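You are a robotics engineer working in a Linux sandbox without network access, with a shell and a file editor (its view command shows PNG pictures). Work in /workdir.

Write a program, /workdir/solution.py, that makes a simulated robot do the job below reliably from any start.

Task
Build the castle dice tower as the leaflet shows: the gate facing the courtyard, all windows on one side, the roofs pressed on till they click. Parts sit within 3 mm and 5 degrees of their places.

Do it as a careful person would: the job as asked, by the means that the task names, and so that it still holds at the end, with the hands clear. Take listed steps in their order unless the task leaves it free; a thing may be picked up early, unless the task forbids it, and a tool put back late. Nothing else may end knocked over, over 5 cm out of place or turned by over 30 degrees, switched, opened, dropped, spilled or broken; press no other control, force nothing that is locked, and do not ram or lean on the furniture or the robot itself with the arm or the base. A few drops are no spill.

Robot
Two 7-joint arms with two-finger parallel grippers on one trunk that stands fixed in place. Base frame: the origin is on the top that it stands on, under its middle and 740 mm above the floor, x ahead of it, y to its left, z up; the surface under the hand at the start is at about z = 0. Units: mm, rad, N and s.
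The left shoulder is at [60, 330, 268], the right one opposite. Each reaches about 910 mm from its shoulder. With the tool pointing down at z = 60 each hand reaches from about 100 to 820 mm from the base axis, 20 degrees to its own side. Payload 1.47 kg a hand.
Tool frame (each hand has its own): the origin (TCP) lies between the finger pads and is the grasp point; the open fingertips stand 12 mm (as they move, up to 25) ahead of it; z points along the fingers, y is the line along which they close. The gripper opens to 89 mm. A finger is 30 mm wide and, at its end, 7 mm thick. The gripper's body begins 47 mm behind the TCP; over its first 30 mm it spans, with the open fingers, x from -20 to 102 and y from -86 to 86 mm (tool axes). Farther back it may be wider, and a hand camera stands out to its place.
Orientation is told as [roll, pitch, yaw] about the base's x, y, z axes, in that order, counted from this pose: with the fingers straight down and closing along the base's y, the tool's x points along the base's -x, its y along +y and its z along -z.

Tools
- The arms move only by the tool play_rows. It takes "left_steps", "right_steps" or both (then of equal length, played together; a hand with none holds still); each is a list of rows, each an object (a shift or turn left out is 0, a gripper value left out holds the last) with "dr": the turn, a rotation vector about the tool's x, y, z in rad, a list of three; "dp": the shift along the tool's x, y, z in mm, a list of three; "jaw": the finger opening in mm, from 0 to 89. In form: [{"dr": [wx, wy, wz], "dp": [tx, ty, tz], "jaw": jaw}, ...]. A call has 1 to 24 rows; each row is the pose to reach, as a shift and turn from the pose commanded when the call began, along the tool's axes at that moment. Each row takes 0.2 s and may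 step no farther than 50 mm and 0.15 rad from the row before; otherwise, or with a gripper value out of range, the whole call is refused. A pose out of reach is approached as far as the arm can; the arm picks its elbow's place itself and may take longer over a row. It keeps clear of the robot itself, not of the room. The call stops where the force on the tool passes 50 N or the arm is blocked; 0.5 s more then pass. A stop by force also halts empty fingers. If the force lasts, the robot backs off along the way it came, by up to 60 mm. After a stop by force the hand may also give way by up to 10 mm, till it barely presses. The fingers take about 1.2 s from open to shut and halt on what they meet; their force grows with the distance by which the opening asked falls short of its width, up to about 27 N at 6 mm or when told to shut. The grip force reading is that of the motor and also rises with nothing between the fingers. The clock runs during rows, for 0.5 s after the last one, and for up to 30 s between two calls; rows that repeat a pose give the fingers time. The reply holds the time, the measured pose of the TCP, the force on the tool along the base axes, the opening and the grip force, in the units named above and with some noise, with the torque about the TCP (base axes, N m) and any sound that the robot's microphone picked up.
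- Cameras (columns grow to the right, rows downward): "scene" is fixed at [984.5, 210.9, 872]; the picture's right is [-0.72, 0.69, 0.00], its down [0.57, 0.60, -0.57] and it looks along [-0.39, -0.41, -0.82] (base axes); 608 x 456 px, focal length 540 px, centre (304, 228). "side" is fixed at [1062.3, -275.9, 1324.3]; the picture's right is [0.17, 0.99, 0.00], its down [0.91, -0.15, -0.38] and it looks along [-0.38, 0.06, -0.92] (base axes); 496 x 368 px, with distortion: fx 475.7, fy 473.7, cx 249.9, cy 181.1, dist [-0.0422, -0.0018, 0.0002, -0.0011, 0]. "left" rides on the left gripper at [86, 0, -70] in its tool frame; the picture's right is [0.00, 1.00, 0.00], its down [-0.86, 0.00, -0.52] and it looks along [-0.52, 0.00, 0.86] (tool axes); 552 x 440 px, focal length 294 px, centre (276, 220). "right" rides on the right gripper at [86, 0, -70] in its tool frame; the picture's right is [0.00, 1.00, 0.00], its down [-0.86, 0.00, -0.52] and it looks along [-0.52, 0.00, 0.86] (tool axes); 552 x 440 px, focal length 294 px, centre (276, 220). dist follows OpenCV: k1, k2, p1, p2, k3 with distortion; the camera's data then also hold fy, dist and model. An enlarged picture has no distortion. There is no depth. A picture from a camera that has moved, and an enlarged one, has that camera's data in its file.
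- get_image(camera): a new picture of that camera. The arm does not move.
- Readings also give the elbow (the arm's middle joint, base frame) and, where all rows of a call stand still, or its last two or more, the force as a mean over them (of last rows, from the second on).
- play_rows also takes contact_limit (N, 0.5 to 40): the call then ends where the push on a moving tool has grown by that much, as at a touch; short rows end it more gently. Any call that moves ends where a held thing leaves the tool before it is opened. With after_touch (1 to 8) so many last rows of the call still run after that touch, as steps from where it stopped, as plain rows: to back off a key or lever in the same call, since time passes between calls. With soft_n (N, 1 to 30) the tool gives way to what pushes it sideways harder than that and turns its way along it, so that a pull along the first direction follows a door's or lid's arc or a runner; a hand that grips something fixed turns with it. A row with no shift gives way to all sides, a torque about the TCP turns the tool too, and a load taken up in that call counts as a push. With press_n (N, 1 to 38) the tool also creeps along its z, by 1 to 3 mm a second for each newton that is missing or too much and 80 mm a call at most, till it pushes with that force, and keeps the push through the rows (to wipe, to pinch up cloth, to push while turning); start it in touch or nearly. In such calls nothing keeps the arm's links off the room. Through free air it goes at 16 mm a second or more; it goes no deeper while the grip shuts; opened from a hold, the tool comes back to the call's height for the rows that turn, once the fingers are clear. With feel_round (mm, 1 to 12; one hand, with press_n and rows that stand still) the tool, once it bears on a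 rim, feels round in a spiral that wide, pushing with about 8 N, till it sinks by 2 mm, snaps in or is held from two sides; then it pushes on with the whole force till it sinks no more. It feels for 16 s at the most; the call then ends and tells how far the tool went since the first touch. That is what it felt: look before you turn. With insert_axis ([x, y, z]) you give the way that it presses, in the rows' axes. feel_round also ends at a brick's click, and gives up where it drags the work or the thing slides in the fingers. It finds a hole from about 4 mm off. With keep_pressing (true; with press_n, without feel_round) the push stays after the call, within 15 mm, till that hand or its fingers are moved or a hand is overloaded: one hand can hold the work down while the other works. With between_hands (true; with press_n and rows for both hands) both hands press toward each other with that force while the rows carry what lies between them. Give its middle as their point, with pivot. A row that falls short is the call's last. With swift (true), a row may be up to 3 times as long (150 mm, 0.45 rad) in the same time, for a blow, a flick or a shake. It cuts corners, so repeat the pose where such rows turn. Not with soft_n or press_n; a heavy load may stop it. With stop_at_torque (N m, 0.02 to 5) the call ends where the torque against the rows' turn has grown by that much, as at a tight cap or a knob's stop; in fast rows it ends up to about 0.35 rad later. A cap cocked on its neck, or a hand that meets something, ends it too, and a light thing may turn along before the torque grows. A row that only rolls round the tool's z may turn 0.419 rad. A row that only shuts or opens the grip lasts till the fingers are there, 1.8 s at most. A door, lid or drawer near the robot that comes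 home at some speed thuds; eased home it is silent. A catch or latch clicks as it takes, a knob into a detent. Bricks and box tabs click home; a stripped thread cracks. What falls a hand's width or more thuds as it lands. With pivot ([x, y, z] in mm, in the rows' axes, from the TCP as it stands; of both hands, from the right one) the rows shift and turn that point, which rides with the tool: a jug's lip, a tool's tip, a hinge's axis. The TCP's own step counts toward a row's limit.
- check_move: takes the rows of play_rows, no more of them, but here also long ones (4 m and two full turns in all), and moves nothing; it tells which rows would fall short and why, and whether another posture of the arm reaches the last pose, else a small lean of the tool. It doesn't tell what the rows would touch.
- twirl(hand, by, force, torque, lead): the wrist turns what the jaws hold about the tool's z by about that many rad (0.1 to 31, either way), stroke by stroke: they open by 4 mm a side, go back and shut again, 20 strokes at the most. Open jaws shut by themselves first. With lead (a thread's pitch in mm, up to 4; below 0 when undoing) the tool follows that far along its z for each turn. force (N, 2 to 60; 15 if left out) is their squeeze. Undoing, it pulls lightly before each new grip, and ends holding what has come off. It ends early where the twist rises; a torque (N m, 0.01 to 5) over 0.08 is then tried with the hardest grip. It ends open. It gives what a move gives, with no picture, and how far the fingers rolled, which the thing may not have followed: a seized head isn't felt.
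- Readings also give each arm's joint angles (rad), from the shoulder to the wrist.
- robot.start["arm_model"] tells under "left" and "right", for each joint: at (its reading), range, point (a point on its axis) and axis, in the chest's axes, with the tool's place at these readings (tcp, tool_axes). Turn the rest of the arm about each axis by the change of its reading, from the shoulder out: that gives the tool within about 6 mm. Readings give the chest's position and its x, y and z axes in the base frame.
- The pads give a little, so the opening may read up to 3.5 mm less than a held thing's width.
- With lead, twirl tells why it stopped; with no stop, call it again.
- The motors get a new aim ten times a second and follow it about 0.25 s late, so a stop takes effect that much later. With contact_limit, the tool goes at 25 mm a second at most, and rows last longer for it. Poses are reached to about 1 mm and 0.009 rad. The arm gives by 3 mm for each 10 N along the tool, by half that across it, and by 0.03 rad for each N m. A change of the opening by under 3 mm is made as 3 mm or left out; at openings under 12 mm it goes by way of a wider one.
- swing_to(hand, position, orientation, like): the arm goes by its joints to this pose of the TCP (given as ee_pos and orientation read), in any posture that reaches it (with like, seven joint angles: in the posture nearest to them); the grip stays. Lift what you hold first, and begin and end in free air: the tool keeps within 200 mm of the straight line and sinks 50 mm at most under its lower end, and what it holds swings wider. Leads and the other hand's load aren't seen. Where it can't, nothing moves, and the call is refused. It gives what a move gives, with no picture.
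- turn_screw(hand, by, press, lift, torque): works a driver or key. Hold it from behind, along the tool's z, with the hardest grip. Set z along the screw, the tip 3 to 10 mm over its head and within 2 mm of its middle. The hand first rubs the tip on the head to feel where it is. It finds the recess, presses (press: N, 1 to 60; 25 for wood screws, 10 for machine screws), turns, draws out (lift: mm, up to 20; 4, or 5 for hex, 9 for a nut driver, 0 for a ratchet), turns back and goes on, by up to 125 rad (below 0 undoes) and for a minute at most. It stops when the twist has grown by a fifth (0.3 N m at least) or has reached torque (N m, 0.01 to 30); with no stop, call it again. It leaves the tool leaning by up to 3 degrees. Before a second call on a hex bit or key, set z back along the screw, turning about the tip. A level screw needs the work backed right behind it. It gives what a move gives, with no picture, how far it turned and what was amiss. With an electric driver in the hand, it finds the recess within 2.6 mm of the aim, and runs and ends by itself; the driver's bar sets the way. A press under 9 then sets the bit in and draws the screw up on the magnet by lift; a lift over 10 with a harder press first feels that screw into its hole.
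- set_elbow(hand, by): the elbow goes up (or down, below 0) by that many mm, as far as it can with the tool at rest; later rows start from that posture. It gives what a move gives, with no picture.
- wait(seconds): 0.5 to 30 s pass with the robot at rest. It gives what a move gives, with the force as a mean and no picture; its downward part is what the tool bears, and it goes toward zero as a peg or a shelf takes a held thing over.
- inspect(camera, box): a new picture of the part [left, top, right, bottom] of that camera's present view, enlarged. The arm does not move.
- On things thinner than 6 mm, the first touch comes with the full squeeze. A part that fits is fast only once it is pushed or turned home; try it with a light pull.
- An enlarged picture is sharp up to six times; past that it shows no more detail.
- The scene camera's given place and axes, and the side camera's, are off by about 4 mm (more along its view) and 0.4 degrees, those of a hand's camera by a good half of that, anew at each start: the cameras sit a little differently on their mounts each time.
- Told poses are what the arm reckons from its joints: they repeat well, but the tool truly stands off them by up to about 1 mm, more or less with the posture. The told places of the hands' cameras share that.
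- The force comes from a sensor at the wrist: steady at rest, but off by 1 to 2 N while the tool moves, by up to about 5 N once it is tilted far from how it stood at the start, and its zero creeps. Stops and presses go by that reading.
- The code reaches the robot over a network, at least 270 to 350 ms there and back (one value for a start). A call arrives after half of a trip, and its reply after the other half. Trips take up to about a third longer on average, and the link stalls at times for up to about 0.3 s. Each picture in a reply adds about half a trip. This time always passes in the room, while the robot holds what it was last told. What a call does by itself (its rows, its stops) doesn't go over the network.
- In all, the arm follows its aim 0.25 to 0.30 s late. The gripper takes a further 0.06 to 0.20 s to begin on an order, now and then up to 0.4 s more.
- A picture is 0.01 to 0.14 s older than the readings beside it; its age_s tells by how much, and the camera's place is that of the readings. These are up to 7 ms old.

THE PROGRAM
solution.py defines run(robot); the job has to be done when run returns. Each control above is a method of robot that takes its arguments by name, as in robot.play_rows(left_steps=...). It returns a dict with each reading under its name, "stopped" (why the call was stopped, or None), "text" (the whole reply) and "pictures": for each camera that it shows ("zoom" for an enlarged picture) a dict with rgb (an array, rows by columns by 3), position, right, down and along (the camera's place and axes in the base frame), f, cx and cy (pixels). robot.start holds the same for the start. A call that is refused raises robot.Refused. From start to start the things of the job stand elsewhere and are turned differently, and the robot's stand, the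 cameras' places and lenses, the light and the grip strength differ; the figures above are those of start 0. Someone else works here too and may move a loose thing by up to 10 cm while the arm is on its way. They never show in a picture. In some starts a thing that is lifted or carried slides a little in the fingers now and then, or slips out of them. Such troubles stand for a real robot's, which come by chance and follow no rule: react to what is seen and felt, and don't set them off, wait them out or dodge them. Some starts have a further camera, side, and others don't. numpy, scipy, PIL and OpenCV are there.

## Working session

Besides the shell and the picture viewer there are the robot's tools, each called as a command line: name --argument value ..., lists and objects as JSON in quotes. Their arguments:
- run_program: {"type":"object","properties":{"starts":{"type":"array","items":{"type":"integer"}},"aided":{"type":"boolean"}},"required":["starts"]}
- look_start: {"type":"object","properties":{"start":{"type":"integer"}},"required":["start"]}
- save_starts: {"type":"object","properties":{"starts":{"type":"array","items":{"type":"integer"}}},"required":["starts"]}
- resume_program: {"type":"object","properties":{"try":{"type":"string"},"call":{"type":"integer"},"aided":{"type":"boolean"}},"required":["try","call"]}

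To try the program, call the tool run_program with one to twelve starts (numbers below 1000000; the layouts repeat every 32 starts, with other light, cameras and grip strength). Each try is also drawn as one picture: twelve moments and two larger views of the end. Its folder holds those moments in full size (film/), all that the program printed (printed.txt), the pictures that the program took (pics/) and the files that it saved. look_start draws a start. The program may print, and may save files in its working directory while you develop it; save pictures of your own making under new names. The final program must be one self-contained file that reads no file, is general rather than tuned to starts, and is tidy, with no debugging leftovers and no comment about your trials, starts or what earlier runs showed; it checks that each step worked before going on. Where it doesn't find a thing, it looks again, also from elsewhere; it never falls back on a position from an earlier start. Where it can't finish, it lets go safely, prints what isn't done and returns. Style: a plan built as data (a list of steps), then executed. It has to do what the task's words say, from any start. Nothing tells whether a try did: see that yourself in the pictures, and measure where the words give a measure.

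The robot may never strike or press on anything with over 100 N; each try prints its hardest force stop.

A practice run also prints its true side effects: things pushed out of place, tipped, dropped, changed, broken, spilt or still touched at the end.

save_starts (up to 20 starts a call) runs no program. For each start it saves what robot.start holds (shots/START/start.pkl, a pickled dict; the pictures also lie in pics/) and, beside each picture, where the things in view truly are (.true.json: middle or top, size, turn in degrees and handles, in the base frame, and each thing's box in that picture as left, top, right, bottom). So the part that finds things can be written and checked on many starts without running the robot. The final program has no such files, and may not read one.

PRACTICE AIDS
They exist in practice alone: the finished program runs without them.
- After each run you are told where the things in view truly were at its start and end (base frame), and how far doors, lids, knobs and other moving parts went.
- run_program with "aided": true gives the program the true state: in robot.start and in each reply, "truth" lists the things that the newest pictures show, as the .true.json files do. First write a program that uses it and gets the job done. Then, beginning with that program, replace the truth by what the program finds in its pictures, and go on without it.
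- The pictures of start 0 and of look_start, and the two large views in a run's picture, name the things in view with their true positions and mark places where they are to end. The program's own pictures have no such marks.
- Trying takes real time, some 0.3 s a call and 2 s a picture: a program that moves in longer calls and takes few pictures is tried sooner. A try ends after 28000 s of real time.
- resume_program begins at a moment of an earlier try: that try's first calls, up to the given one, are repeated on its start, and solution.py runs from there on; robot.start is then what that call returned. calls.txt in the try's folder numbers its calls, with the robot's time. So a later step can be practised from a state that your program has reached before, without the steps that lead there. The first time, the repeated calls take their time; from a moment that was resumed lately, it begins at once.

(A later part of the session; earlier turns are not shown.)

run_program --starts '[2,36,49,57,9,14,26,39]'

```text
start 2: the program ran to its end; ended at 870 s after 374 calls; force stops 0; side effects: none; picture: runs/028_start2/film.png
truly, at the start (base frame, mm): castle courtyard middle [519.0, -167.0, 7.0], turned 155.0 degrees; grey gatehouse middle [491.0, -446.0, 34.0], turned 94.0 degrees; beige storey middle [620.0, -557.0, 28.0], turned 94.0 degrees; purple storey middle [610.0, -437.0, 28.0], turned 94.0 degrees; battlement crown middle [500.0, -566.0, 24.0], turned 94.0 degrees; long rampart middle [650.0, 50.0, 21.0], turned 90.0 degrees; long rampart middle [595.0, 50.0, 21.0], turned 90.0 degrees; short rampart middle [650.0, 170.0, 21.0], turned 180.0 degrees; corner pillar middle [465.0, 0.0, 26.0], turned 90.0 degrees; red pennant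 middle [465.0, 125.0, 30.0], turned 90.0 degrees; corner pillar middle [465.0, 55.0, 26.0], turned 90.0 degrees; yellow pennant middle [465.0, 190.0, 30.0], turned 90.0 degrees; blue turret roof middle [533.0, 5.0, 17.0], turned 90.0 degrees; blue turret roof middle [559.0, 73.0, 11.0], turned 76.0 degrees; blue turret roof middle [533.0, 115.0, 17.0], turned 90.0 degrees; blue turret roof middle [533.0, 170.0, 17.0], turned 90.0 degrees
truly, at the end (base frame, mm): castle courtyard middle [519.0, -168.0, 7.0], turned 155.0 degrees; grey gatehouse middle [491.0, -446.0, 34.0], turned 94.0 degrees; beige storey middle [620.0, -557.0, 28.0], turned 94.0 degrees; purple storey middle [610.0, -437.0, 28.0], turned 94.0 degrees; battlement crown middle [500.0, -566.0, 24.0], turned 94.0 degrees; long rampart middle [646.0, 51.0, 21.0], turned 91.0 degrees; long rampart middle [572.0, -507.0, 7.0], turned 0.0 degrees; short rampart middle [445.0, -134.0, 25.0], turned -24.0 degrees; corner pillar middle [430.0, -166.0, 30.0], turned 66.0 degrees; red pennant middle [460.0, 124.0, 29.0], turned 91.0 degrees; corner pillar middle [460.0, -101.0, 30.0], turned 65.0 degrees; yellow pennant middle [459.0, 189.0, 29.0], turned 91.0 degrees; blue turret roof middle [537.0, 4.0, 17.0], turned 90.0 degrees; blue turret roof middle [547.0, 73.0, 11.0], turned 105.0 degrees; blue turret roof middle [528.0, 114.0, 17.0], turned 91.0 degrees; blue turret roof middle [527.0, 169.0, 17.0], turned 91.0 degrees
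fetch: the short rampart slipped out of the fingers
fetch: the long rampart slipped out of the fingers
fetch: no grip suited the long rampart where it lay
fetch: the fingers did not get hold of the long rampart
fetch: no grip suited the long rampart where it lay
fetch: no grip suited the long rampart where it lay
fetch: no grip suited the long rampart where it lay
fetch: no grip suited the long rampart where it lay
fetch: no grip suited the long rampart where it lay
fetch: no grip suited the long rampart where it lay
fetch: no grip suited the long rampart where it lay
fetch: no grip suited the long rampart where it lay
fetch: no grip suited the long rampart where it lay
Not done: fetch long rampart
peak MB 350 cpu 219

start 36: the program ran to its end; ended at 780 s after 337 calls; force stops 0; side effects: none; picture: runs/028_start36/film.png
truly, at the start (base frame, mm): castle courtyard middle [587.0, -203.0, 7.0], turned -86.0 degrees; grey gatehouse middle [485.0, -433.0, 34.0], turned 90.0 degrees; beige storey middle [606.0, -552.0, 28.0], turned 90.0 degrees; purple storey middle [605.0, -432.0, 28.0], turned 90.0 degrees; battlement crown middle [486.0, -553.0, 24.0], turned 90.0 degrees; long rampart middle [650.0, 50.0, 21.0], turned 90.0 degrees; long rampart middle [595.0, 50.0, 21.0], turned 90.0 degrees; short rampart middle [650.0, 170.0, 21.0], turned 180.0 degrees; corner pillar middle [465.0, 0.0, 26.0], turned 90.0 degrees; red pennant middle [465.0, 125.0, 30.0], turned 90.0 degrees; corner pillar middle [465.0, 55.0, 26.0], turned 90.0 degrees; yellow pennant middle [465.0, 190.0, 30.0], turned 90.0 degrees; blue turret roof middle [533.0, 5.0, 17.0], turned 90.0 degrees; blue turret roof middle [529.0, 68.0, 11.0], turned -70.0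 degrees; blue turret roof middle [604.0, 137.0, 11.0], turned 90.0 degrees; blue turret roof middle [533.0, 170.0, 17.0], turned 90.0 degrees
truly, at the end (base frame, mm): castle courtyard middle [587.0, -203.0, 7.0], turned -86.0 degrees; grey gatehouse middle [485.0, -433.0, 34.0], turned 90.0 degrees; beige storey middle [606.0, -552.0, 28.0], turned 90.0 degrees; purple storey middle [605.0, -432.0, 28.0], turned 90.0 degrees; battlement crown middle [486.0, -553.0, 24.0], turned 90.0 degrees; long rampart middle [667.0, 91.0, 11.0], turned 90.0 degrees; long rampart middle [624.0, -219.0, 25.0], turned -86.0 degrees; short rampart middle [593.0, -284.0, 25.0], turned -86.0 degrees; corner pillar middle [629.0, -281.0, 30.0], turned 4.0 degrees; red pennant middle [467.0, 125.0, 29.0], turned 90.0 degrees; corner pillar middle [557.0, -287.0, 30.0], turned 4.0 degrees; yellow pennant middle [467.0, 190.0, 29.0], turned 90.0 degrees; blue turret roof middle [535.0, 4.0, 17.0], turned 90.0 degrees; blue turret roof middle [529.0, 67.0, 11.0], turned -94.0 degrees; blue turret roof middle [608.0, 137.0, 11.0], turned 66.0 degrees; blue turret roof middle [535.0, 169.0, 17.0], turned 90.0 degrees
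fetch: the short rampart slipped out of the fingers
fetch: the long rampart slipped out of the fingers
fetch: the long rampart slipped out of the fingers
fetch: no grip suited the long rampart where it lay
fetch: the fingers did not get hold of the long rampart
fetch: no grip suited the long rampart where it lay
fetch: the fingers did not get hold of the long rampart
fetch: no grip suited the long rampart where it lay
fetch: no grip suited the long rampart where it lay
fetch: no grip suited the long rampart where it lay
fetch: no grip suited the long rampart where it lay
fetch: no grip suited the long rampart where it lay
fetch: no grip suited the long rampart where it lay
Not done: fetch long rampart
peak MB 324 cpu 152

start 49: the program ran to its end; ended at 492 s after 230 calls; force stops 0; side effects: none; picture: runs/028_start49/film.png
truly, at the start (base frame, mm): castle courtyard middle [569.0, -191.0, 7.0], turned -22.0 degrees; grey gatehouse middle [499.0, -437.0, 34.0], turned 85.0 degrees; beige storey middle [608.0, -567.0, 28.0], turned 85.0 degrees; purple storey middle [619.0, -448.0, 28.0], turned 85.0 degrees; battlement crown middle [488.0, -557.0, 24.0], turned 85.0 degrees; long rampart middle [650.0, 50.0, 21.0], turned 90.0 degrees; long rampart middle [595.0, 50.0, 21.0], turned 90.0 degrees; short rampart middle [650.0, 170.0, 21.0], turned 180.0 degrees; corner pillar middle [465.0, 0.0, 26.0], turned 90.0 degrees; red pennant middle [465.0, 125.0, 30.0], turned 90.0 degrees; corner pillar middle [465.0, 55.0, 26.0], turned 90.0 degrees; yellow pennant middle [465.0, 190.0, 30.0], turned 90.0 degrees; blue turret roof middle [533.0, 5.0, 17.0], turned 90.0 degrees; blue turret roof middle [533.0, 60.0, 17.0], turned 90.0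 degrees; blue turret roof middle [579.0, 134.0, 11.0], turned -39.0 degrees; blue turret roof middle [533.0, 170.0, 17.0], turned 90.0 degrees
truly, at the end (base frame, mm): castle courtyard middle [569.0, -191.0, 7.0], turned -22.0 degrees; grey gatehouse middle [499.0, -437.0, 34.0], turned 85.0 degrees; beige storey middle [608.0, -567.0, 28.0], turned 85.0 degrees; purple storey middle [619.0, -448.0, 28.0], turned 85.0 degrees; battlement crown middle [488.0, -557.0, 24.0], turned 85.0 degrees; long rampart middle [601.0, -165.0, 25.0], turned -22.0 degrees; long rampart middle [574.0, -232.0, 25.0], turned 158.0 degrees; short rampart middle [645.0, -222.0, 25.0], turned -22.0 degrees; corner pillar middle [658.0, -188.0, 30.0], turned 68.0 degrees; red pennant middle [460.0, 126.0, 29.0], turned 90.0 degrees; corner pillar middle [631.0, -255.0, 30.0], turned 68.0 degrees; yellow pennant middle [460.0, 191.0, 29.0], turned 90.0 degrees; blue turret roof middle [528.0, 4.0, 17.0], turned 90.0 degrees; blue turret roof middle [528.0, 59.0, 17.0], turned 90.0 degrees; blue turret roof middle [576.0, 135.0, 11.0], turned -15.0 degrees; blue turret roof middle [528.0, 169.0, 17.0], turned 90.0 degrees
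fetch: the short rampart slipped out of the fingers
fetch: the long rampart slipped out of the fingers
fetch: the long rampart slipped out of the fingers
The castle is built.
peak MB 348 cpu 98

start 57: the program ran to its end; ended at 655 s after 300 calls; force stops 0; side effects: none; picture: runs/028_start57/film.png
truly, at the start (base frame, mm): castle courtyard middle [472.0, 5.0, 7.0], turned 5.0 degrees; grey gatehouse middle [586.0, -239.0, 34.0], turned 133.0 degrees; beige storey middle [755.0, -244.0, 28.0], turned 133.0 degrees; purple storey middle [672.0, -156.0, 28.0], turned 134.0 degrees; battlement crown middle [668.0, -326.0, 24.0], turned 134.0 degrees; long rampart middle [357.0, 215.0, 21.0], turned 133.0 degrees; long rampart middle [316.0, 178.0, 21.0], turned 133.0 degrees; short rampart middle [276.0, 304.0, 21.0], turned -137.0 degrees; corner pillar middle [254.0, 53.0, 26.0], turned 133.0 degrees; red pennant middle [169.0, 146.0, 30.0], turned 132.0 degrees; corner pillar middle [217.0, 94.0, 26.0], turned 133.0 degrees; yellow pennant middle [125.0, 194.0, 30.0], turned 132.0 degrees; blue turret roof middle [301.0, 103.0, 17.0], turned 133.0 degrees; blue turret roof middle [225.0, 170.0, 11.0], turned 2.0 degrees; blue turret roof middle [265.0, 225.0, 11.0], turned -36.0 degrees; blue turret roof middle [189.0, 224.0, 17.0], turned 133.0 degrees
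truly, at the end (base frame, mm): castle courtyard middle [472.0, 6.0, 7.0], turned 5.0 degrees; grey gatehouse middle [586.0, -239.0, 34.0], turned 133.0 degrees; beige storey middle [755.0, -244.0, 28.0], turned 133.0 degrees; purple storey middle [672.0, -156.0, 28.0], turned 134.0 degrees; battlement crown middle [668.0, -326.0, 24.0], turned 134.0 degrees; long rampart middle [494.0, -29.0, 25.0], turned -175.0 degrees; long rampart middle [487.0, 43.0, 25.0], turned 5.0 degrees; short rampart middle [553.0, 13.0, 25.0], turned -175.0 degrees; corner pillar middle [556.0, -23.0, 30.0], turned 96.0 degrees; red pennant middle [169.0, 147.0, 29.0], turned 132.0 degrees; corner pillar middle [549.0, 49.0, 30.0], turned 5.0 degrees; yellow pennant middle [125.0, 195.0, 29.0], turned 132.0 degrees; blue turret roof middle [300.0, 103.0, 17.0], turned 132.0 degrees; blue turret roof middle [225.0, 171.0, 11.0], turned 2.0 degrees; blue turret roof middle [265.0, 226.0, 11.0], turned -37.0 degrees; blue turret roof middle [189.0, 225.0, 17.0], turned 132.0 degrees
fetch: the short rampart slipped out of the fingers
fetch: the short rampart does not go into its place
fetch: the long rampart slipped out of the fingers
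fetch: the long rampart slipped out of the fingers
The castle is built.
peak MB 323 cpu 148

start 9: the program ran to its end; ended at 448 s after 201 calls; force stops 0; side effects: none; picture: runs/028_start9/film.png
truly, at the start (base frame, mm): castle courtyard middle [516.0, -173.0, 7.0], turned -164.0 degrees; grey gatehouse middle [490.0, -448.0, 34.0], turned 93.0 degrees; beige storey middle [617.0, -561.0, 28.0], turned 93.0 degrees; purple storey middle [610.0, -441.0, 28.0], turned 93.0 degrees; battlement crown middle [498.0, -568.0, 24.0], turned 93.0 degrees; long rampart middle [649.0, 61.0, 21.0], turned 93.0 degrees; long rampart middle [594.0, 58.0, 21.0], turned 93.0 degrees; short rampart middle [642.0, 180.0, 21.0], turned -177.0 degrees; corner pillar middle [467.0, 1.0, 26.0], turned 93.0 degrees; red pennant middle [460.0, 126.0, 30.0], turned 93.0 degrees; corner pillar middle [464.0, 56.0, 26.0], turned 93.0 degrees; yellow pennant middle [457.0, 191.0, 30.0], turned 93.0 degrees; blue turret roof middle [534.0, 10.0, 17.0], turned 93.0 degrees; blue turret roof middle [531.0, 64.0, 17.0], turned 93.0 degrees; blue turret roof middle [541.0, 135.0, 11.0], turned 144.0 degrees; blue turret roof middle [526.0, 174.0, 17.0], turned 93.0 degrees
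truly, at the end (base frame, mm): castle courtyard middle [516.0, -173.0, 7.0], turned -164.0 degrees; grey gatehouse middle [490.0, -448.0, 34.0], turned 93.0 degrees; beige storey middle [617.0, -561.0, 28.0], turned 93.0 degrees; purple storey middle [610.0, -441.0, 28.0], turned 93.0 degrees; battlement crown middle [498.0, -568.0, 24.0], turned 93.0 degrees; long rampart middle [508.0, -213.0, 25.0], turned -165.0 degrees; long rampart middle [488.0, -144.0, 25.0], turned -164.0 degrees; short rampart middle [438.0, -195.0, 25.0], turned 16.0 degrees; corner pillar middle [448.0, -230.0, 30.0], turned -74.0 degrees; red pennant middle [458.0, 127.0, 29.0], turned 93.0 degrees; corner pillar middle [428.0, -160.0, 30.0], turned 105.0 degrees; yellow pennant middle [455.0, 191.0, 29.0], turned 93.0 degrees; blue turret roof middle [532.0, 9.0, 17.0], turned 93.0 degrees; blue turret roof middle [529.0, 64.0, 17.0], turned 93.0 degrees; blue turret roof middle [540.0, 136.0, 11.0], turned 120.0 degrees; blue turret roof middle [523.0, 174.0, 17.0], turned 93.0 degrees
fetch: the short rampart slipped out of the fingers
fetch: the long rampart slipped out of the fingers
fetch: the long rampart slipped out of the fingers
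The castle is built.
peak MB 304 cpu 75

start 14: the program ran to its end; ended at 527 s after 239 calls; force stops 0; side effects: none; picture: runs/028_start14/film.png
truly, at the start (base frame, mm): castle courtyard middle [444.0, -89.0, 7.0], turned 51.0 degrees; grey gatehouse middle [565.0, -225.0, 34.0], turned 135.0 degrees; beige storey middle [735.0, -224.0, 28.0], turned 135.0 degrees; purple storey middle [650.0, -139.0, 28.0], turned 135.0 degrees; battlement crown middle [651.0, -309.0, 24.0], turned 135.0 degrees; long rampart middle [354.0, 212.0, 21.0], turned 135.0 degrees; long rampart middle [315.0, 173.0, 21.0], turned 135.0 degrees; short rampart middle [269.0, 297.0, 21.0], turned -135.0 degrees; corner pillar middle [258.0, 46.0, 26.0], turned 135.0 degrees; red pennant middle [169.0, 135.0, 30.0], turned 135.0 degrees; corner pillar middle [219.0, 85.0, 26.0], turned 135.0 degrees; yellow pennant middle [123.0, 181.0, 30.0], turned 135.0 degrees; blue turret roof middle [303.0, 98.0, 17.0], turned 135.0 degrees; blue turret roof middle [285.0, 156.0, 11.0], turned -45.0 degrees; blue turret roof middle [221.0, 145.0, 11.0], turned -153.0 degrees; blue turret roof middle [186.0, 214.0, 17.0], turned 135.0 degrees
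truly, at the end (base frame, mm): castle courtyard middle [444.0, -90.0, 7.0], turned 51.0 degrees; grey gatehouse middle [565.0, -225.0, 34.0], turned 135.0 degrees; beige storey middle [735.0, -224.0, 28.0], turned 135.0 degrees; purple storey middle [650.0, -139.0, 28.0], turned 135.0 degrees; battlement crown middle [651.0, -309.0, 24.0], turned 135.0 degrees; long rampart middle [484.0, -97.0, 25.0], turned -129.0 degrees; long rampart middle [428.0, -53.0, 25.0], turned 51.0 degrees; short rampart middle [495.0, -27.0, 25.0], turned 51.0 degrees; corner pillar middle [468.0, -4.0, 30.0], turned 51.0 degrees; red pennant middle [168.0, 135.0, 29.0], turned 135.0 degrees; corner pillar middle [523.0, -50.0, 30.0], turned -129.0 degrees; yellow pennant middle [122.0, 181.0, 29.0], turned 135.0 degrees; blue turret roof middle [301.0, 96.0, 17.0], turned 135.0 degrees; blue turret roof middle [283.0, 154.0, 11.0], turned -70.0 degrees; blue turret roof middle [220.0, 142.0, 11.0], turned -129.0 degrees; blue turret roof middle [185.0, 214.0, 17.0], turned 135.0 degrees
fetch: the short rampart slipped out of the fingers
fetch: the long rampart slipped out of the fingers
fetch: the long rampart slipped out of the fingers
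The castle is built.
peak MB 371 cpu 142

start 26: the program ran to its end; ended at 411 s after 196 calls; force stops 0; side effects: none; picture: runs/028_start26/film.png
truly, at the start (base frame, mm): castle courtyard middle [535.0, -202.0, 7.0], turned -92.0 degrees; grey gatehouse middle [485.0, -412.0, 34.0], turned 94.0 degrees; beige storey middle [613.0, -524.0, 28.0], turned 94.0 degrees; purple storey middle [605.0, -404.0, 28.0], turned 94.0 degrees; battlement crown middle [493.0, -532.0, 24.0], turned 94.0 degrees; long rampart middle [643.0, 61.0, 21.0], turned 90.0 degrees; long rampart middle [588.0, 60.0, 21.0], turned 90.0 degrees; short rampart middle [642.0, 181.0, 21.0], turned -180.0 degrees; corner pillar middle [458.0, 9.0, 26.0], turned 90.0 degrees; red pennant middle [457.0, 135.0, 30.0], turned 90.0 degrees; corner pillar middle [458.0, 64.0, 26.0], turned 90.0 degrees; yellow pennant middle [457.0, 200.0, 30.0], turned 90.0 degrees; blue turret roof middle [526.0, 15.0, 17.0], turned 90.0 degrees; blue turret roof middle [526.0, 70.0, 17.0], turned 90.0 degrees; blue turret roof middle [497.0, 105.0, 11.0], turned -93.0 degrees; blue turret roof middle [525.0, 180.0, 17.0], turned 90.0 degrees
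truly, at the end (base frame, mm): castle courtyard middle [535.0, -202.0, 7.0], turned -92.0 degrees; grey gatehouse middle [485.0, -412.0, 34.0], turned 94.0 degrees; beige storey middle [613.0, -524.0, 28.0], turned 94.0 degrees; purple storey middle [605.0, -404.0, 28.0], turned 94.0 degrees; battlement crown middle [493.0, -532.0, 24.0], turned 94.0 degrees; long rampart middle [498.0, -220.0, 25.0], turned -92.0 degrees; long rampart middle [570.0, -223.0, 25.0], turned 88.0 degrees; short rampart middle [532.0, -284.0, 25.0], turned -92.0 degrees; corner pillar middle [496.0, -282.0, 30.0], turned 178.0 degrees; red pennant middle [455.0, 135.0, 30.0], turned 90.0 degrees; corner pillar middle [568.0, -285.0, 30.0], turned 88.0 degrees; yellow pennant middle [455.0, 200.0, 29.0], turned 90.0 degrees; blue turret roof middle [524.0, 15.0, 17.0], turned 90.0 degrees; blue turret roof middle [523.0, 70.0, 17.0], turned 90.0 degrees; blue turret roof middle [493.0, 105.0, 11.0], turned -117.0 degrees; blue turret roof middle [523.0, 180.0, 17.0], turned 90.0 degrees
fetch: the short rampart slipped out of the fingers
fetch: the long rampart slipped out of the fingers
fetch: the long rampart slipped out of the fingers
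The castle is built.
peak MB 307 cpu 68

start 39: the program ran to its end; ended at 512 s after 240 calls; force stops 0; side effects: none; picture: runs/028_start39/film.png
truly, at the start (base frame, mm): castle courtyard middle [542.0, -180.0, 7.0], turned 35.0 degrees; grey gatehouse middle [495.0, -421.0, 34.0], turned 89.0 degrees; beige storey middle [613.0, -543.0, 28.0], turned 89.0 degrees; purple storey middle [615.0, -423.0, 28.0], turned 89.0 degrees; battlement crown middle [493.0, -541.0, 24.0], turned 89.0 degrees; long rampart middle [650.0, 50.0, 21.0], turned 90.0 degrees; long rampart middle [595.0, 50.0, 21.0], turned 90.0 degrees; short rampart middle [650.0, 170.0, 21.0], turned 180.0 degrees; corner pillar middle [465.0, 0.0, 26.0], turned 90.0 degrees; red pennant middle [465.0, 125.0, 30.0], turned 90.0 degrees; corner pillar middle [465.0, 55.0, 26.0], turned 90.0 degrees; yellow pennant middle [465.0, 190.0, 30.0], turned 90.0 degrees; blue turret roof middle [533.0, 5.0, 17.0], turned 90.0 degrees; blue turret roof middle [533.0, 60.0, 17.0], turned 90.0 degrees; blue turret roof middle [589.0, 131.0, 11.0], turned 39.0 degrees; blue turret roof middle [533.0, 170.0, 17.0], turned 90.0 degrees
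truly, at the end (base frame, mm): castle courtyard middle [542.0, -180.0, 7.0], turned 35.0 degrees; grey gatehouse middle [495.0, -421.0, 34.0], turned 89.0 degrees; beige storey middle [613.0, -543.0, 28.0], turned 89.0 degrees; purple storey middle [615.0, -423.0, 28.0], turned 89.0 degrees; battlement crown middle [493.0, -541.0, 24.0], turned 89.0 degrees; long rampart middle [578.0, -198.0, 25.0], turned 35.0 degrees; long rampart middle [537.0, -139.0, 25.0], turned -145.0 degrees; short rampart middle [608.0, -134.0, 25.0], turned -145.0 degrees; corner pillar middle [629.0, -163.0, 30.0], turned -55.0 degrees; red pennant middle [464.0, 126.0, 29.0], turned 90.0 degrees; corner pillar middle [587.0, -104.0, 30.0], turned 125.0 degrees; yellow pennant middle [464.0, 191.0, 29.0], turned 90.0 degrees; blue turret roof middle [531.0, 5.0, 17.0], turned 90.0 degrees; blue turret roof middle [531.0, 60.0, 17.0], turned 90.0 degrees; blue turret roof middle [589.0, 129.0, 11.0], turned 14.0 degrees; blue turret roof middle [532.0, 170.0, 17.0], turned 90.0 degrees
fetch: the short rampart slipped out of the fingers
fetch: the short rampart is not where it was
fetch: the long rampart slipped out of the fingers
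fetch: the long rampart slipped out of the fingers
The castle is built.
peak MB 311 cpu 95
```

```bash
cd /workdir && wc -l src/* && ls runs | tail -20 && cat dev/mk.sh
```

```text
    94 src/a_head.py
   373 src/b_shapes.py
   427 src/c_vision.py
   245 src/d_arm.py
   269 src/e_planner.py
   289 src/f_table.py
   468 src/g_builder.py
  2165 total
024_start49
024_start51
024_start57
024_start60
024_start65
024_start68
025_start2
025_start3
025_start36
025_start51
026_start3
027_start3
028_start14
028_start2
028_start26
028_start36
028_start39
028_start49
028_start57
028_start9
#!/bin/bash
cd /workdir; if [ "$1" = final ]; then cat src/*.py > solution.py; else cat src/*.py dev/hook.py $1 > solution.py; fi
python -c "import solution" && python -m pyflakes solution.py 2>/dev/null | head
```

```bash
cd /workdir && cat src/e_planner.py
```

```text
# ------------------------------------------------------------------ planning of grips and ways

HOVER = 55.0  # height from which a hand goes straight down to a part
RELEASE = 4.0  # how far each finger opens to let go
MEETING_HEIGHT = 250.0  # where one hand passes a part to the other
PUSHERS = [  # costs and frames of shut fingertips that push along x: with their flat, their edge or one corner
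    (0.0, [frame((0, y, 0), yaw * DEG) for y, yaw in product((0, -5, 5), (90, 270))]),
    (0.4, [frame((-9, 0, 0), yaw * DEG) for yaw in (0, 180)]),
    (1.5, [frame(yaw=yaw * DEG, pitch=0.5 * side) @ frame((-16 * side, 0, 0)) for side, yaw in product((-1, 1), (90, 270))]),
]


def clearance(balls, solids):
    """For each set of balls, how far it keeps off the table and the solids, up to 30 mm."""
    centres, radii = balls[..., :3], balls[..., 3]
    gaps = np.minimum(centres[..., 2] - radii, 30.0)
    low, high = (centres - radii[..., None]).min(1), (centres + radii[..., None]).max(1)
    for shape, pose in solids:
        corners = apply(pose, shape.corners)
        first, last = corners.min(0) - 30, corners.max(0) + 30
        sets = np.flatnonzero(((high > first) & (low < last)).all(1))
        reach = radii[sets, :, None]
        row, column = np.nonzero(((centres[sets] + reach > first) & (centres[sets] - reach < last)).all(2))
        near = sets[row], column
        if len(row):
            gaps[near] = np.minimum(gaps[near], shape.distance(apply(inv(pose), centres[near])) - radii[near])
    return gaps.min(1)


def wrists(tools):
    return tools[:, :3, 3] - 247 * tools[:, :3, 2]


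def within_reason(tools):
    """Which poses of the tool have the wrist off the table and, unless high up, the fingers about level."""
    return ((np.abs(tools[:, 2, 1]) < 0.25) | (tools[:, 2, 3] > MEETING_HEIGHT)) & (wrists(tools)[:, 2] > 70)


def posture_costs(arm, tools, opening, solids, least=1.0):
    """How awkward each pose of the tool is to come straight down to; infinite where that cannot be done."""
    solids = solids + arm.twin
    costs, gaps = np.full(len(tools), np.inf), np.full(len(tools), -np.inf)
    left = np.flatnonzero(within_reason(tools) & (norm(wrists(tools) - arm.chain.points[0], axis=1) < 730))
    if len(left):
        gaps[left] = clearance(carried(tools[left], hand_balls(opening)), solids)
        left = np.flatnonzero(gaps > least)
    if len(left):
        joints, leeway = arm.chain.solve(tools[left])
        above, leeway_above = arm.chain.solve(frame(HOVER * UP) @ tools[left])
        room = np.minimum(clearance(arm.chain.body(joints), solids), clearance(arm.chain.body(above), solids) + 10)
        for height, margin in ((20, 0), (HOVER, 2)):
            hand = carried(frame(height * UP) @ tools[left], hand_balls(opening))
            gaps[left] = np.minimum(gaps[left], clearance(hand, solids) - margin)
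        strain = ramp(np.abs(joints[:, 6]), 2.0, 3.0) + ramp(joints[:, 3], 1.2, 0.7) + ramp(np.abs(joints[:, 5]), 0.6, 0.2)
        cost = 0.5 * strain + 0.5 * ramp(gaps[left], 5, 0) + ramp(room, 30, 0) + 0.1 * np.abs(joints[:, 4])
        for goal in arm.shunned:
            near = norm(tools[left, :3, 3] + HOVER * UP - goal[:3, 3], axis=1) < 35
            cost += near * ((tools[left, :3, :3] * goal[:3, :3]).sum((1, 2)) > 2.7)
        usable = (np.minimum(leeway, leeway_above) > 0.2) & (np.abs(above - joints).max(1) < 0.6)
        costs[left] = np.where(usable & (room > 0) & (gaps[left] > least), cost, np.inf)
    return costs


@dataclass(frozen=True, eq=False)
class Grip:
    hold: np.ndarray  # the tool in the part's frame
    width: float
    slack: float  # the room for each finger as it comes down
    cost: float
    dig: float = 0.0  # how much deeper the fingertips go in the end, to the ground itself
    felt: bool = False  # whether a touch has told how deep the part sits in the fingers

    @property
    def opening(self):
        return self.width + 2 * self.slack


@lru_cache(None)
def grips(shape):
    """The ways to hold a part, the plainest first."""
    found = []
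    for pinch, width, depths, offsets, cost in shape.pinches:
        for angle, flip, depth, offset, slack in product(np.arange(-120, 121, 7.5), (0, np.pi), depths, offsets, (6, 3)):
            hold = pinch @ frame(pitch=angle * DEG) @ frame(yaw=flip) @ DOWN
            hold = hold @ frame((offset, 0, depth - fingertip(width)))
            extra = abs(angle) / 30 + abs(offset) / 12 + 0.2 * (depth != depths[0]) + 0.4 * (slack < 6)
            eye = (hold @ MOUNT)[:3, 3]
            if shape.sway and eye[0] > 0:  # the flag may hide the foot of its pole from the camera
                extra += 0.4 + 3 * shape.hides(np.array([[2.5, 0, 6]]), eye)[0]
            found.append(Grip(hold, width, slack, cost + extra))
    return sorted(found, key=lambda grip: grip.cost)


@lru_cache(None)
def nips(shape):
    """The ways to hold a flat part by its edges, the plainest first."""
    found = [Grip(nip @ frame(yaw=flip) @ DOWN @ frame((0, 0, -fingertip(width))), width, slack, cost + (slack < 5), 3.0)
             for (nip, width, cost), flip, slack in product(shape.nips, (0, np.pi), (5, 2.5))]
    return sorted(found, key=lambda grip: grip.cost)


def equal_turns(shape):
    """The turns about its z that leave a part as it was."""
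    count = 1 if shape.ramp is not None else shape.turns or 24
    return [frame(yaw=2 * np.pi * k / count) for k in range(count)]


def grip_costs(arm, some, poses, solids, letting_go):
    """Posture costs for each of some grips at each pose of the part."""
    costs = np.zeros((len(some), len(poses)))
    openings = np.array([grip.width + 2 * RELEASE if letting_go else grip.opening for grip in some])
    for opening in np.unique(openings):
        holds = np.array([grip.hold for grip, wide in zip(some, openings) if wide == opening])
        tools = (np.array(poses) @ holds[:, None]).reshape(-1, 4, 4)
        costs[openings == opening] = posture_costs(arm, tools, opening, solids).reshape(len(holds), -1)
    return costs


@dataclass
class Transfer:
    cost: float
    arm: Arm
    grip: Grip
    source: np.ndarray
    goal: int  # which of the goals
    end: np.ndarray  # that goal


def transfers(arms, some, sources, goals, solids, tolls=0.0):
    """The ways to bring a part from one of its equal poses to a goal with one of some grips."""
    some = [grip for grip in some if within_reason(sources @ grip.hold).any() and within_reason(goals @ grip.hold).any()]
    for arm in arms:
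        taking = grip_costs(arm, some, sources, solids, letting_go=False)
        able = np.flatnonzero(np.isfinite(taking.min(1)))
        for k, placing in zip(able, grip_costs(arm, [some[k] for k in able], goals, solids, letting_go=True) + tolls):
            cost = some[k].cost + taking[k].min() + 0.3 * arm.resting
            for goal in np.flatnonzero(np.isfinite(placing)):
                yield Transfer(cost + placing[goal], arm, some[k], sources[taking[k].argmin()], goal, goals[goal])


def best_transfer(arms, shape, pose, goals, solids, tolls=0.0, onward=None, holds=grips):
    """The best way to bring a part to one of the goals in one grip, or None; `tolls` are the goals' own costs.

    With `onward`, a second grip has to lead from that goal to one of these poses.
    """
    sources, goals = pose @ np.array(equal_turns(shape)), np.reshape(goals, (-1, 4, 4))
    ways, further = [], np.full(len(goals), 0.0 if onward is None else np.inf)
    best, done, every = None, 0, holds(shape)
    while done < len(every) and not (best and best.cost < every[done].cost + 0.6):
        some = every[done:done + done // 2 + 4]
        done += len(some)
        ways += transfers(arms, some, sources, goals, solids, tolls)
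        if onward is not None:
            for way in transfers(arms, some, np.array(onward), goals, solids):
                further[way.goal] = min(further[way.goal], way.cost)
        best = min((way for way in ways if np.isfinite(further[way.goal])),
                   key=lambda way: way.cost + further[way.goal], default=None)
    return best


def best_handover(arms, shape, pose, goals, solids, tolls):
    """Two transfers for a flat part: one hand nips it and holds it upright in the air, the other takes it on."""
    spots = product((430, 520), (-120, 0, 120), (MEETING_HEIGHT + 5, MEETING_HEIGHT + 70))
    meetings = np.array([frame(spot, yaw) for spot, yaw in product(spots, np.arange(0, 360, 30) * DEG)])
    some = [grip for grip in nips(shape) if grip.cost < 2]
    firsts = list(transfers(arms, some, pose @ np.array(equal_turns(shape)), meetings, solids))
    pairs = []
    for giver, taker in (arms, arms[::-1]):
        if best_transfer([taker], shape, meetings[len(meetings) // 2], goals, solids) is None:
            continue
        toward = taker.chain.points[0] - giver.chain.points[0]
        ranked = sorted((first for first in firsts if first.arm is giver),
                        key=lambda first: first.cost - (first.end @ first.grip.hold)[:3, 2] @ toward / 500)
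        for first in ranked[:12]:
            joints, _ = giver.chain.solve((first.end @ first.grip.hold)[None])
            obstacles = solids + [giver.bulk(joints, first.grip.width)]
            second = best_transfer([taker], shape, first.end, goals, obstacles, tolls)
            if second:
                pairs.append([first, second])
                break
    return min(pairs, key=lambda pair: pair[0].cost + pair[1].cost, default=None)


def best_turn(arms, shape, pose, angle, solids):
    """The transfer that turns a part on the spot, by the angle or as much of it as one grip allows; or None."""
    path = pose @ np.array([frame(yaw=turn) for turn in np.linspace(0, np.clip(angle, -2.6, 2.6), 14)])
    some, ways = grips(shape)[:60], []
    for arm in arms:
        for grip, costs in zip(some, grip_costs(arm, some, path, solids, letting_go=False)):
            costs = np.maximum.accumulate(costs) + np.linspace(5, 0, len(path))
            end = 1 + costs[1:].argmin()
            cost = costs[end] + grip.cost + norm(grip.hold[:2, 3]) / 5 + 0.3 * arm.resting
            ways.append(Transfer(cost, arm, grip, pose, end, path[end]))
    return min((way for way in ways if np.isfinite(way.cost)), key=lambda way: way.cost, default=None)


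def best_touch(arms, tips, solids, shift=0 * UP):
    """The arm and pose with which shut fingers best come down to one of these frames and shift from there; or None."""
    tools = np.array(tips) @ DOWN @ frame((0, 0, -fingertip(0)))
    costs = np.array([np.max([posture_costs(arm, frame(by) @ tools, 0, solids) for by in np.linspace(0, shift, 5)], 0)
                      + [arm.resting + 0.3 * angle_between(arm.tool, tool) + 10 * lean(tool @ DOWN) for tool in tools]
                      for arm in arms])
    which, how = np.unravel_index(costs.argmin(), costs.shape)
    return (arms[which], tools[how]) if np.isfinite(costs.min()) else None


def pushes(arms, shape, pose, ground, fixed, loose):
    """The ways to push a part by one of its sides, as frames for the fingertips and a shift; the roomiest end first."""
    def gaps(points, solids):
        return np.array([other.distance(apply(inv(place), points)) for other, place in solids])

    points = apply(pose, shape.wires)
    points[:, 2] = np.maximum(points[:, 2], ground + 2)
    free = points[gaps(points, fixed).min(0) > 0]
    axis = max(pose[:3, :3].T, key=lambda axis: -abs(axis[2]))
    ways, costs = [], []
    for side, veer in product(np.arange(4) * np.pi / 2, np.arange(-16, 17, 4) * DEG):
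        ahead = frame((*apply(pose, shape.middle)[:2], ground), np.arctan2(axis[1], axis[0]) + side)
        x, _, z = apply(inv(ahead), points).T
        spots = [ahead @ frame((x.min() - 10, x.min() * np.tan(veer), height)) for height in (1.7, 8)
                 if height < z[x < x.min() + 6].max() - 2]
        shoved = False
        for length in range(3, 76, 3) if spots else ():
            shift = length * (ahead @ frame(yaw=veer))[:3, 0]
            hit = gaps(free + shift, fixed + loose).min(1) < -1.2
            shoved = shoved | hit
            if hit[:len(fixed)].any():
                break
            if length % 15 == 0:
                footprint = (points + shift) * (1, 1, 0) + (ground + 1) * UP
                crowding = sum(np.mean(gaps(footprint + r * UP, fixed + loose).min(0) < r) for r in (1, 5, 10, 16))
                ways.append((spots, shift))
                costs.append(crowding + shoved.sum() + abs(veer) + 0.002 * length)
    ends = np.reshape([shifted(pose, shift) for _, shift in ways], (-1, 4, 4))
    for solids, weight in ((fixed, 1.0), (fixed + loose, 0.3)):
        nipping = [grip_costs(arm, nips(shape), ends, solids, letting_go=False) for arm in arms]
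        costs = costs + weight * np.min(nipping, axis=(0, 1), initial=4)
    ranked = sorted(product(zip(costs, ways), PUSHERS), key=lambda pair: pair[0][0] + pair[1][0])
    return [([spot @ tip for spot, tip in product(spots, tips)], shift) for (_, (spots, shift)), (_, tips) in ranked]


def routes(arm, goal, solids):
    """Clear ways to the goal, short ones first: how far to rise, and the postures to swing through."""
    balls, solids = hand_balls(round(arm.opening)), solids + arm.twin
    if arm.load:
        points = apply(inv(arm.grip.hold), arm.load.shape.wires)
        balls = np.r_[balls, np.c_[points, np.zeros(len(points))]]
    heights = np.array([0, 30, 60, 100, 150])
    lifts = np.array([frame(height * UP) for height in heights])
    starts, start_leeway = arm.chain.solve(lifts @ arm.tool, arm.joints)
    ends, end_leeway = arm.chain.solve(lifts @ goal)
    options = list(product(np.flatnonzero((start_leeway > 0.08) | (heights == 0)), np.flatnonzero(end_leeway > 0.08),
                           (0, 0.15, 0.35, 0.6)))
    options.sort(key=lambda o: heights[o[0]] + heights[o[1]] + 500 * o[2] + 60 * bool(o[2]))
    for margin, (a, b, back) in product((14, 6, 2), options):
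        between = (starts[a] + ends[b]) / 2 - back * np.array([0, 1, 0, -0.5, 0, -0.5, 0])
        stops = [starts[a]] + [between] * bool(back) + [ends[b]]
        for first, last in zip(stops, stops[1:]):
            joints = np.linspace(first, last, int(np.abs(last - first).max() / 0.06) + 3)
            tools = arm.chain.tools(joints)
            off_line = tools[:, :3, 3] - np.linspace(tools[0, :3, 3], tools[-1, :3, 3], len(tools))
            if (norm(off_line, axis=1).max() > 170 or tools[:, 2, 3].min() < tools[[0, -1], 2, 3].min() - 35
                    or clearance(carried(tools, balls), solids).min() < margin
                    or clearance(arm.chain.body(joints), solids).min() < margin - 14):
                break
        else:
            yield heights[a], stops[1:]
```

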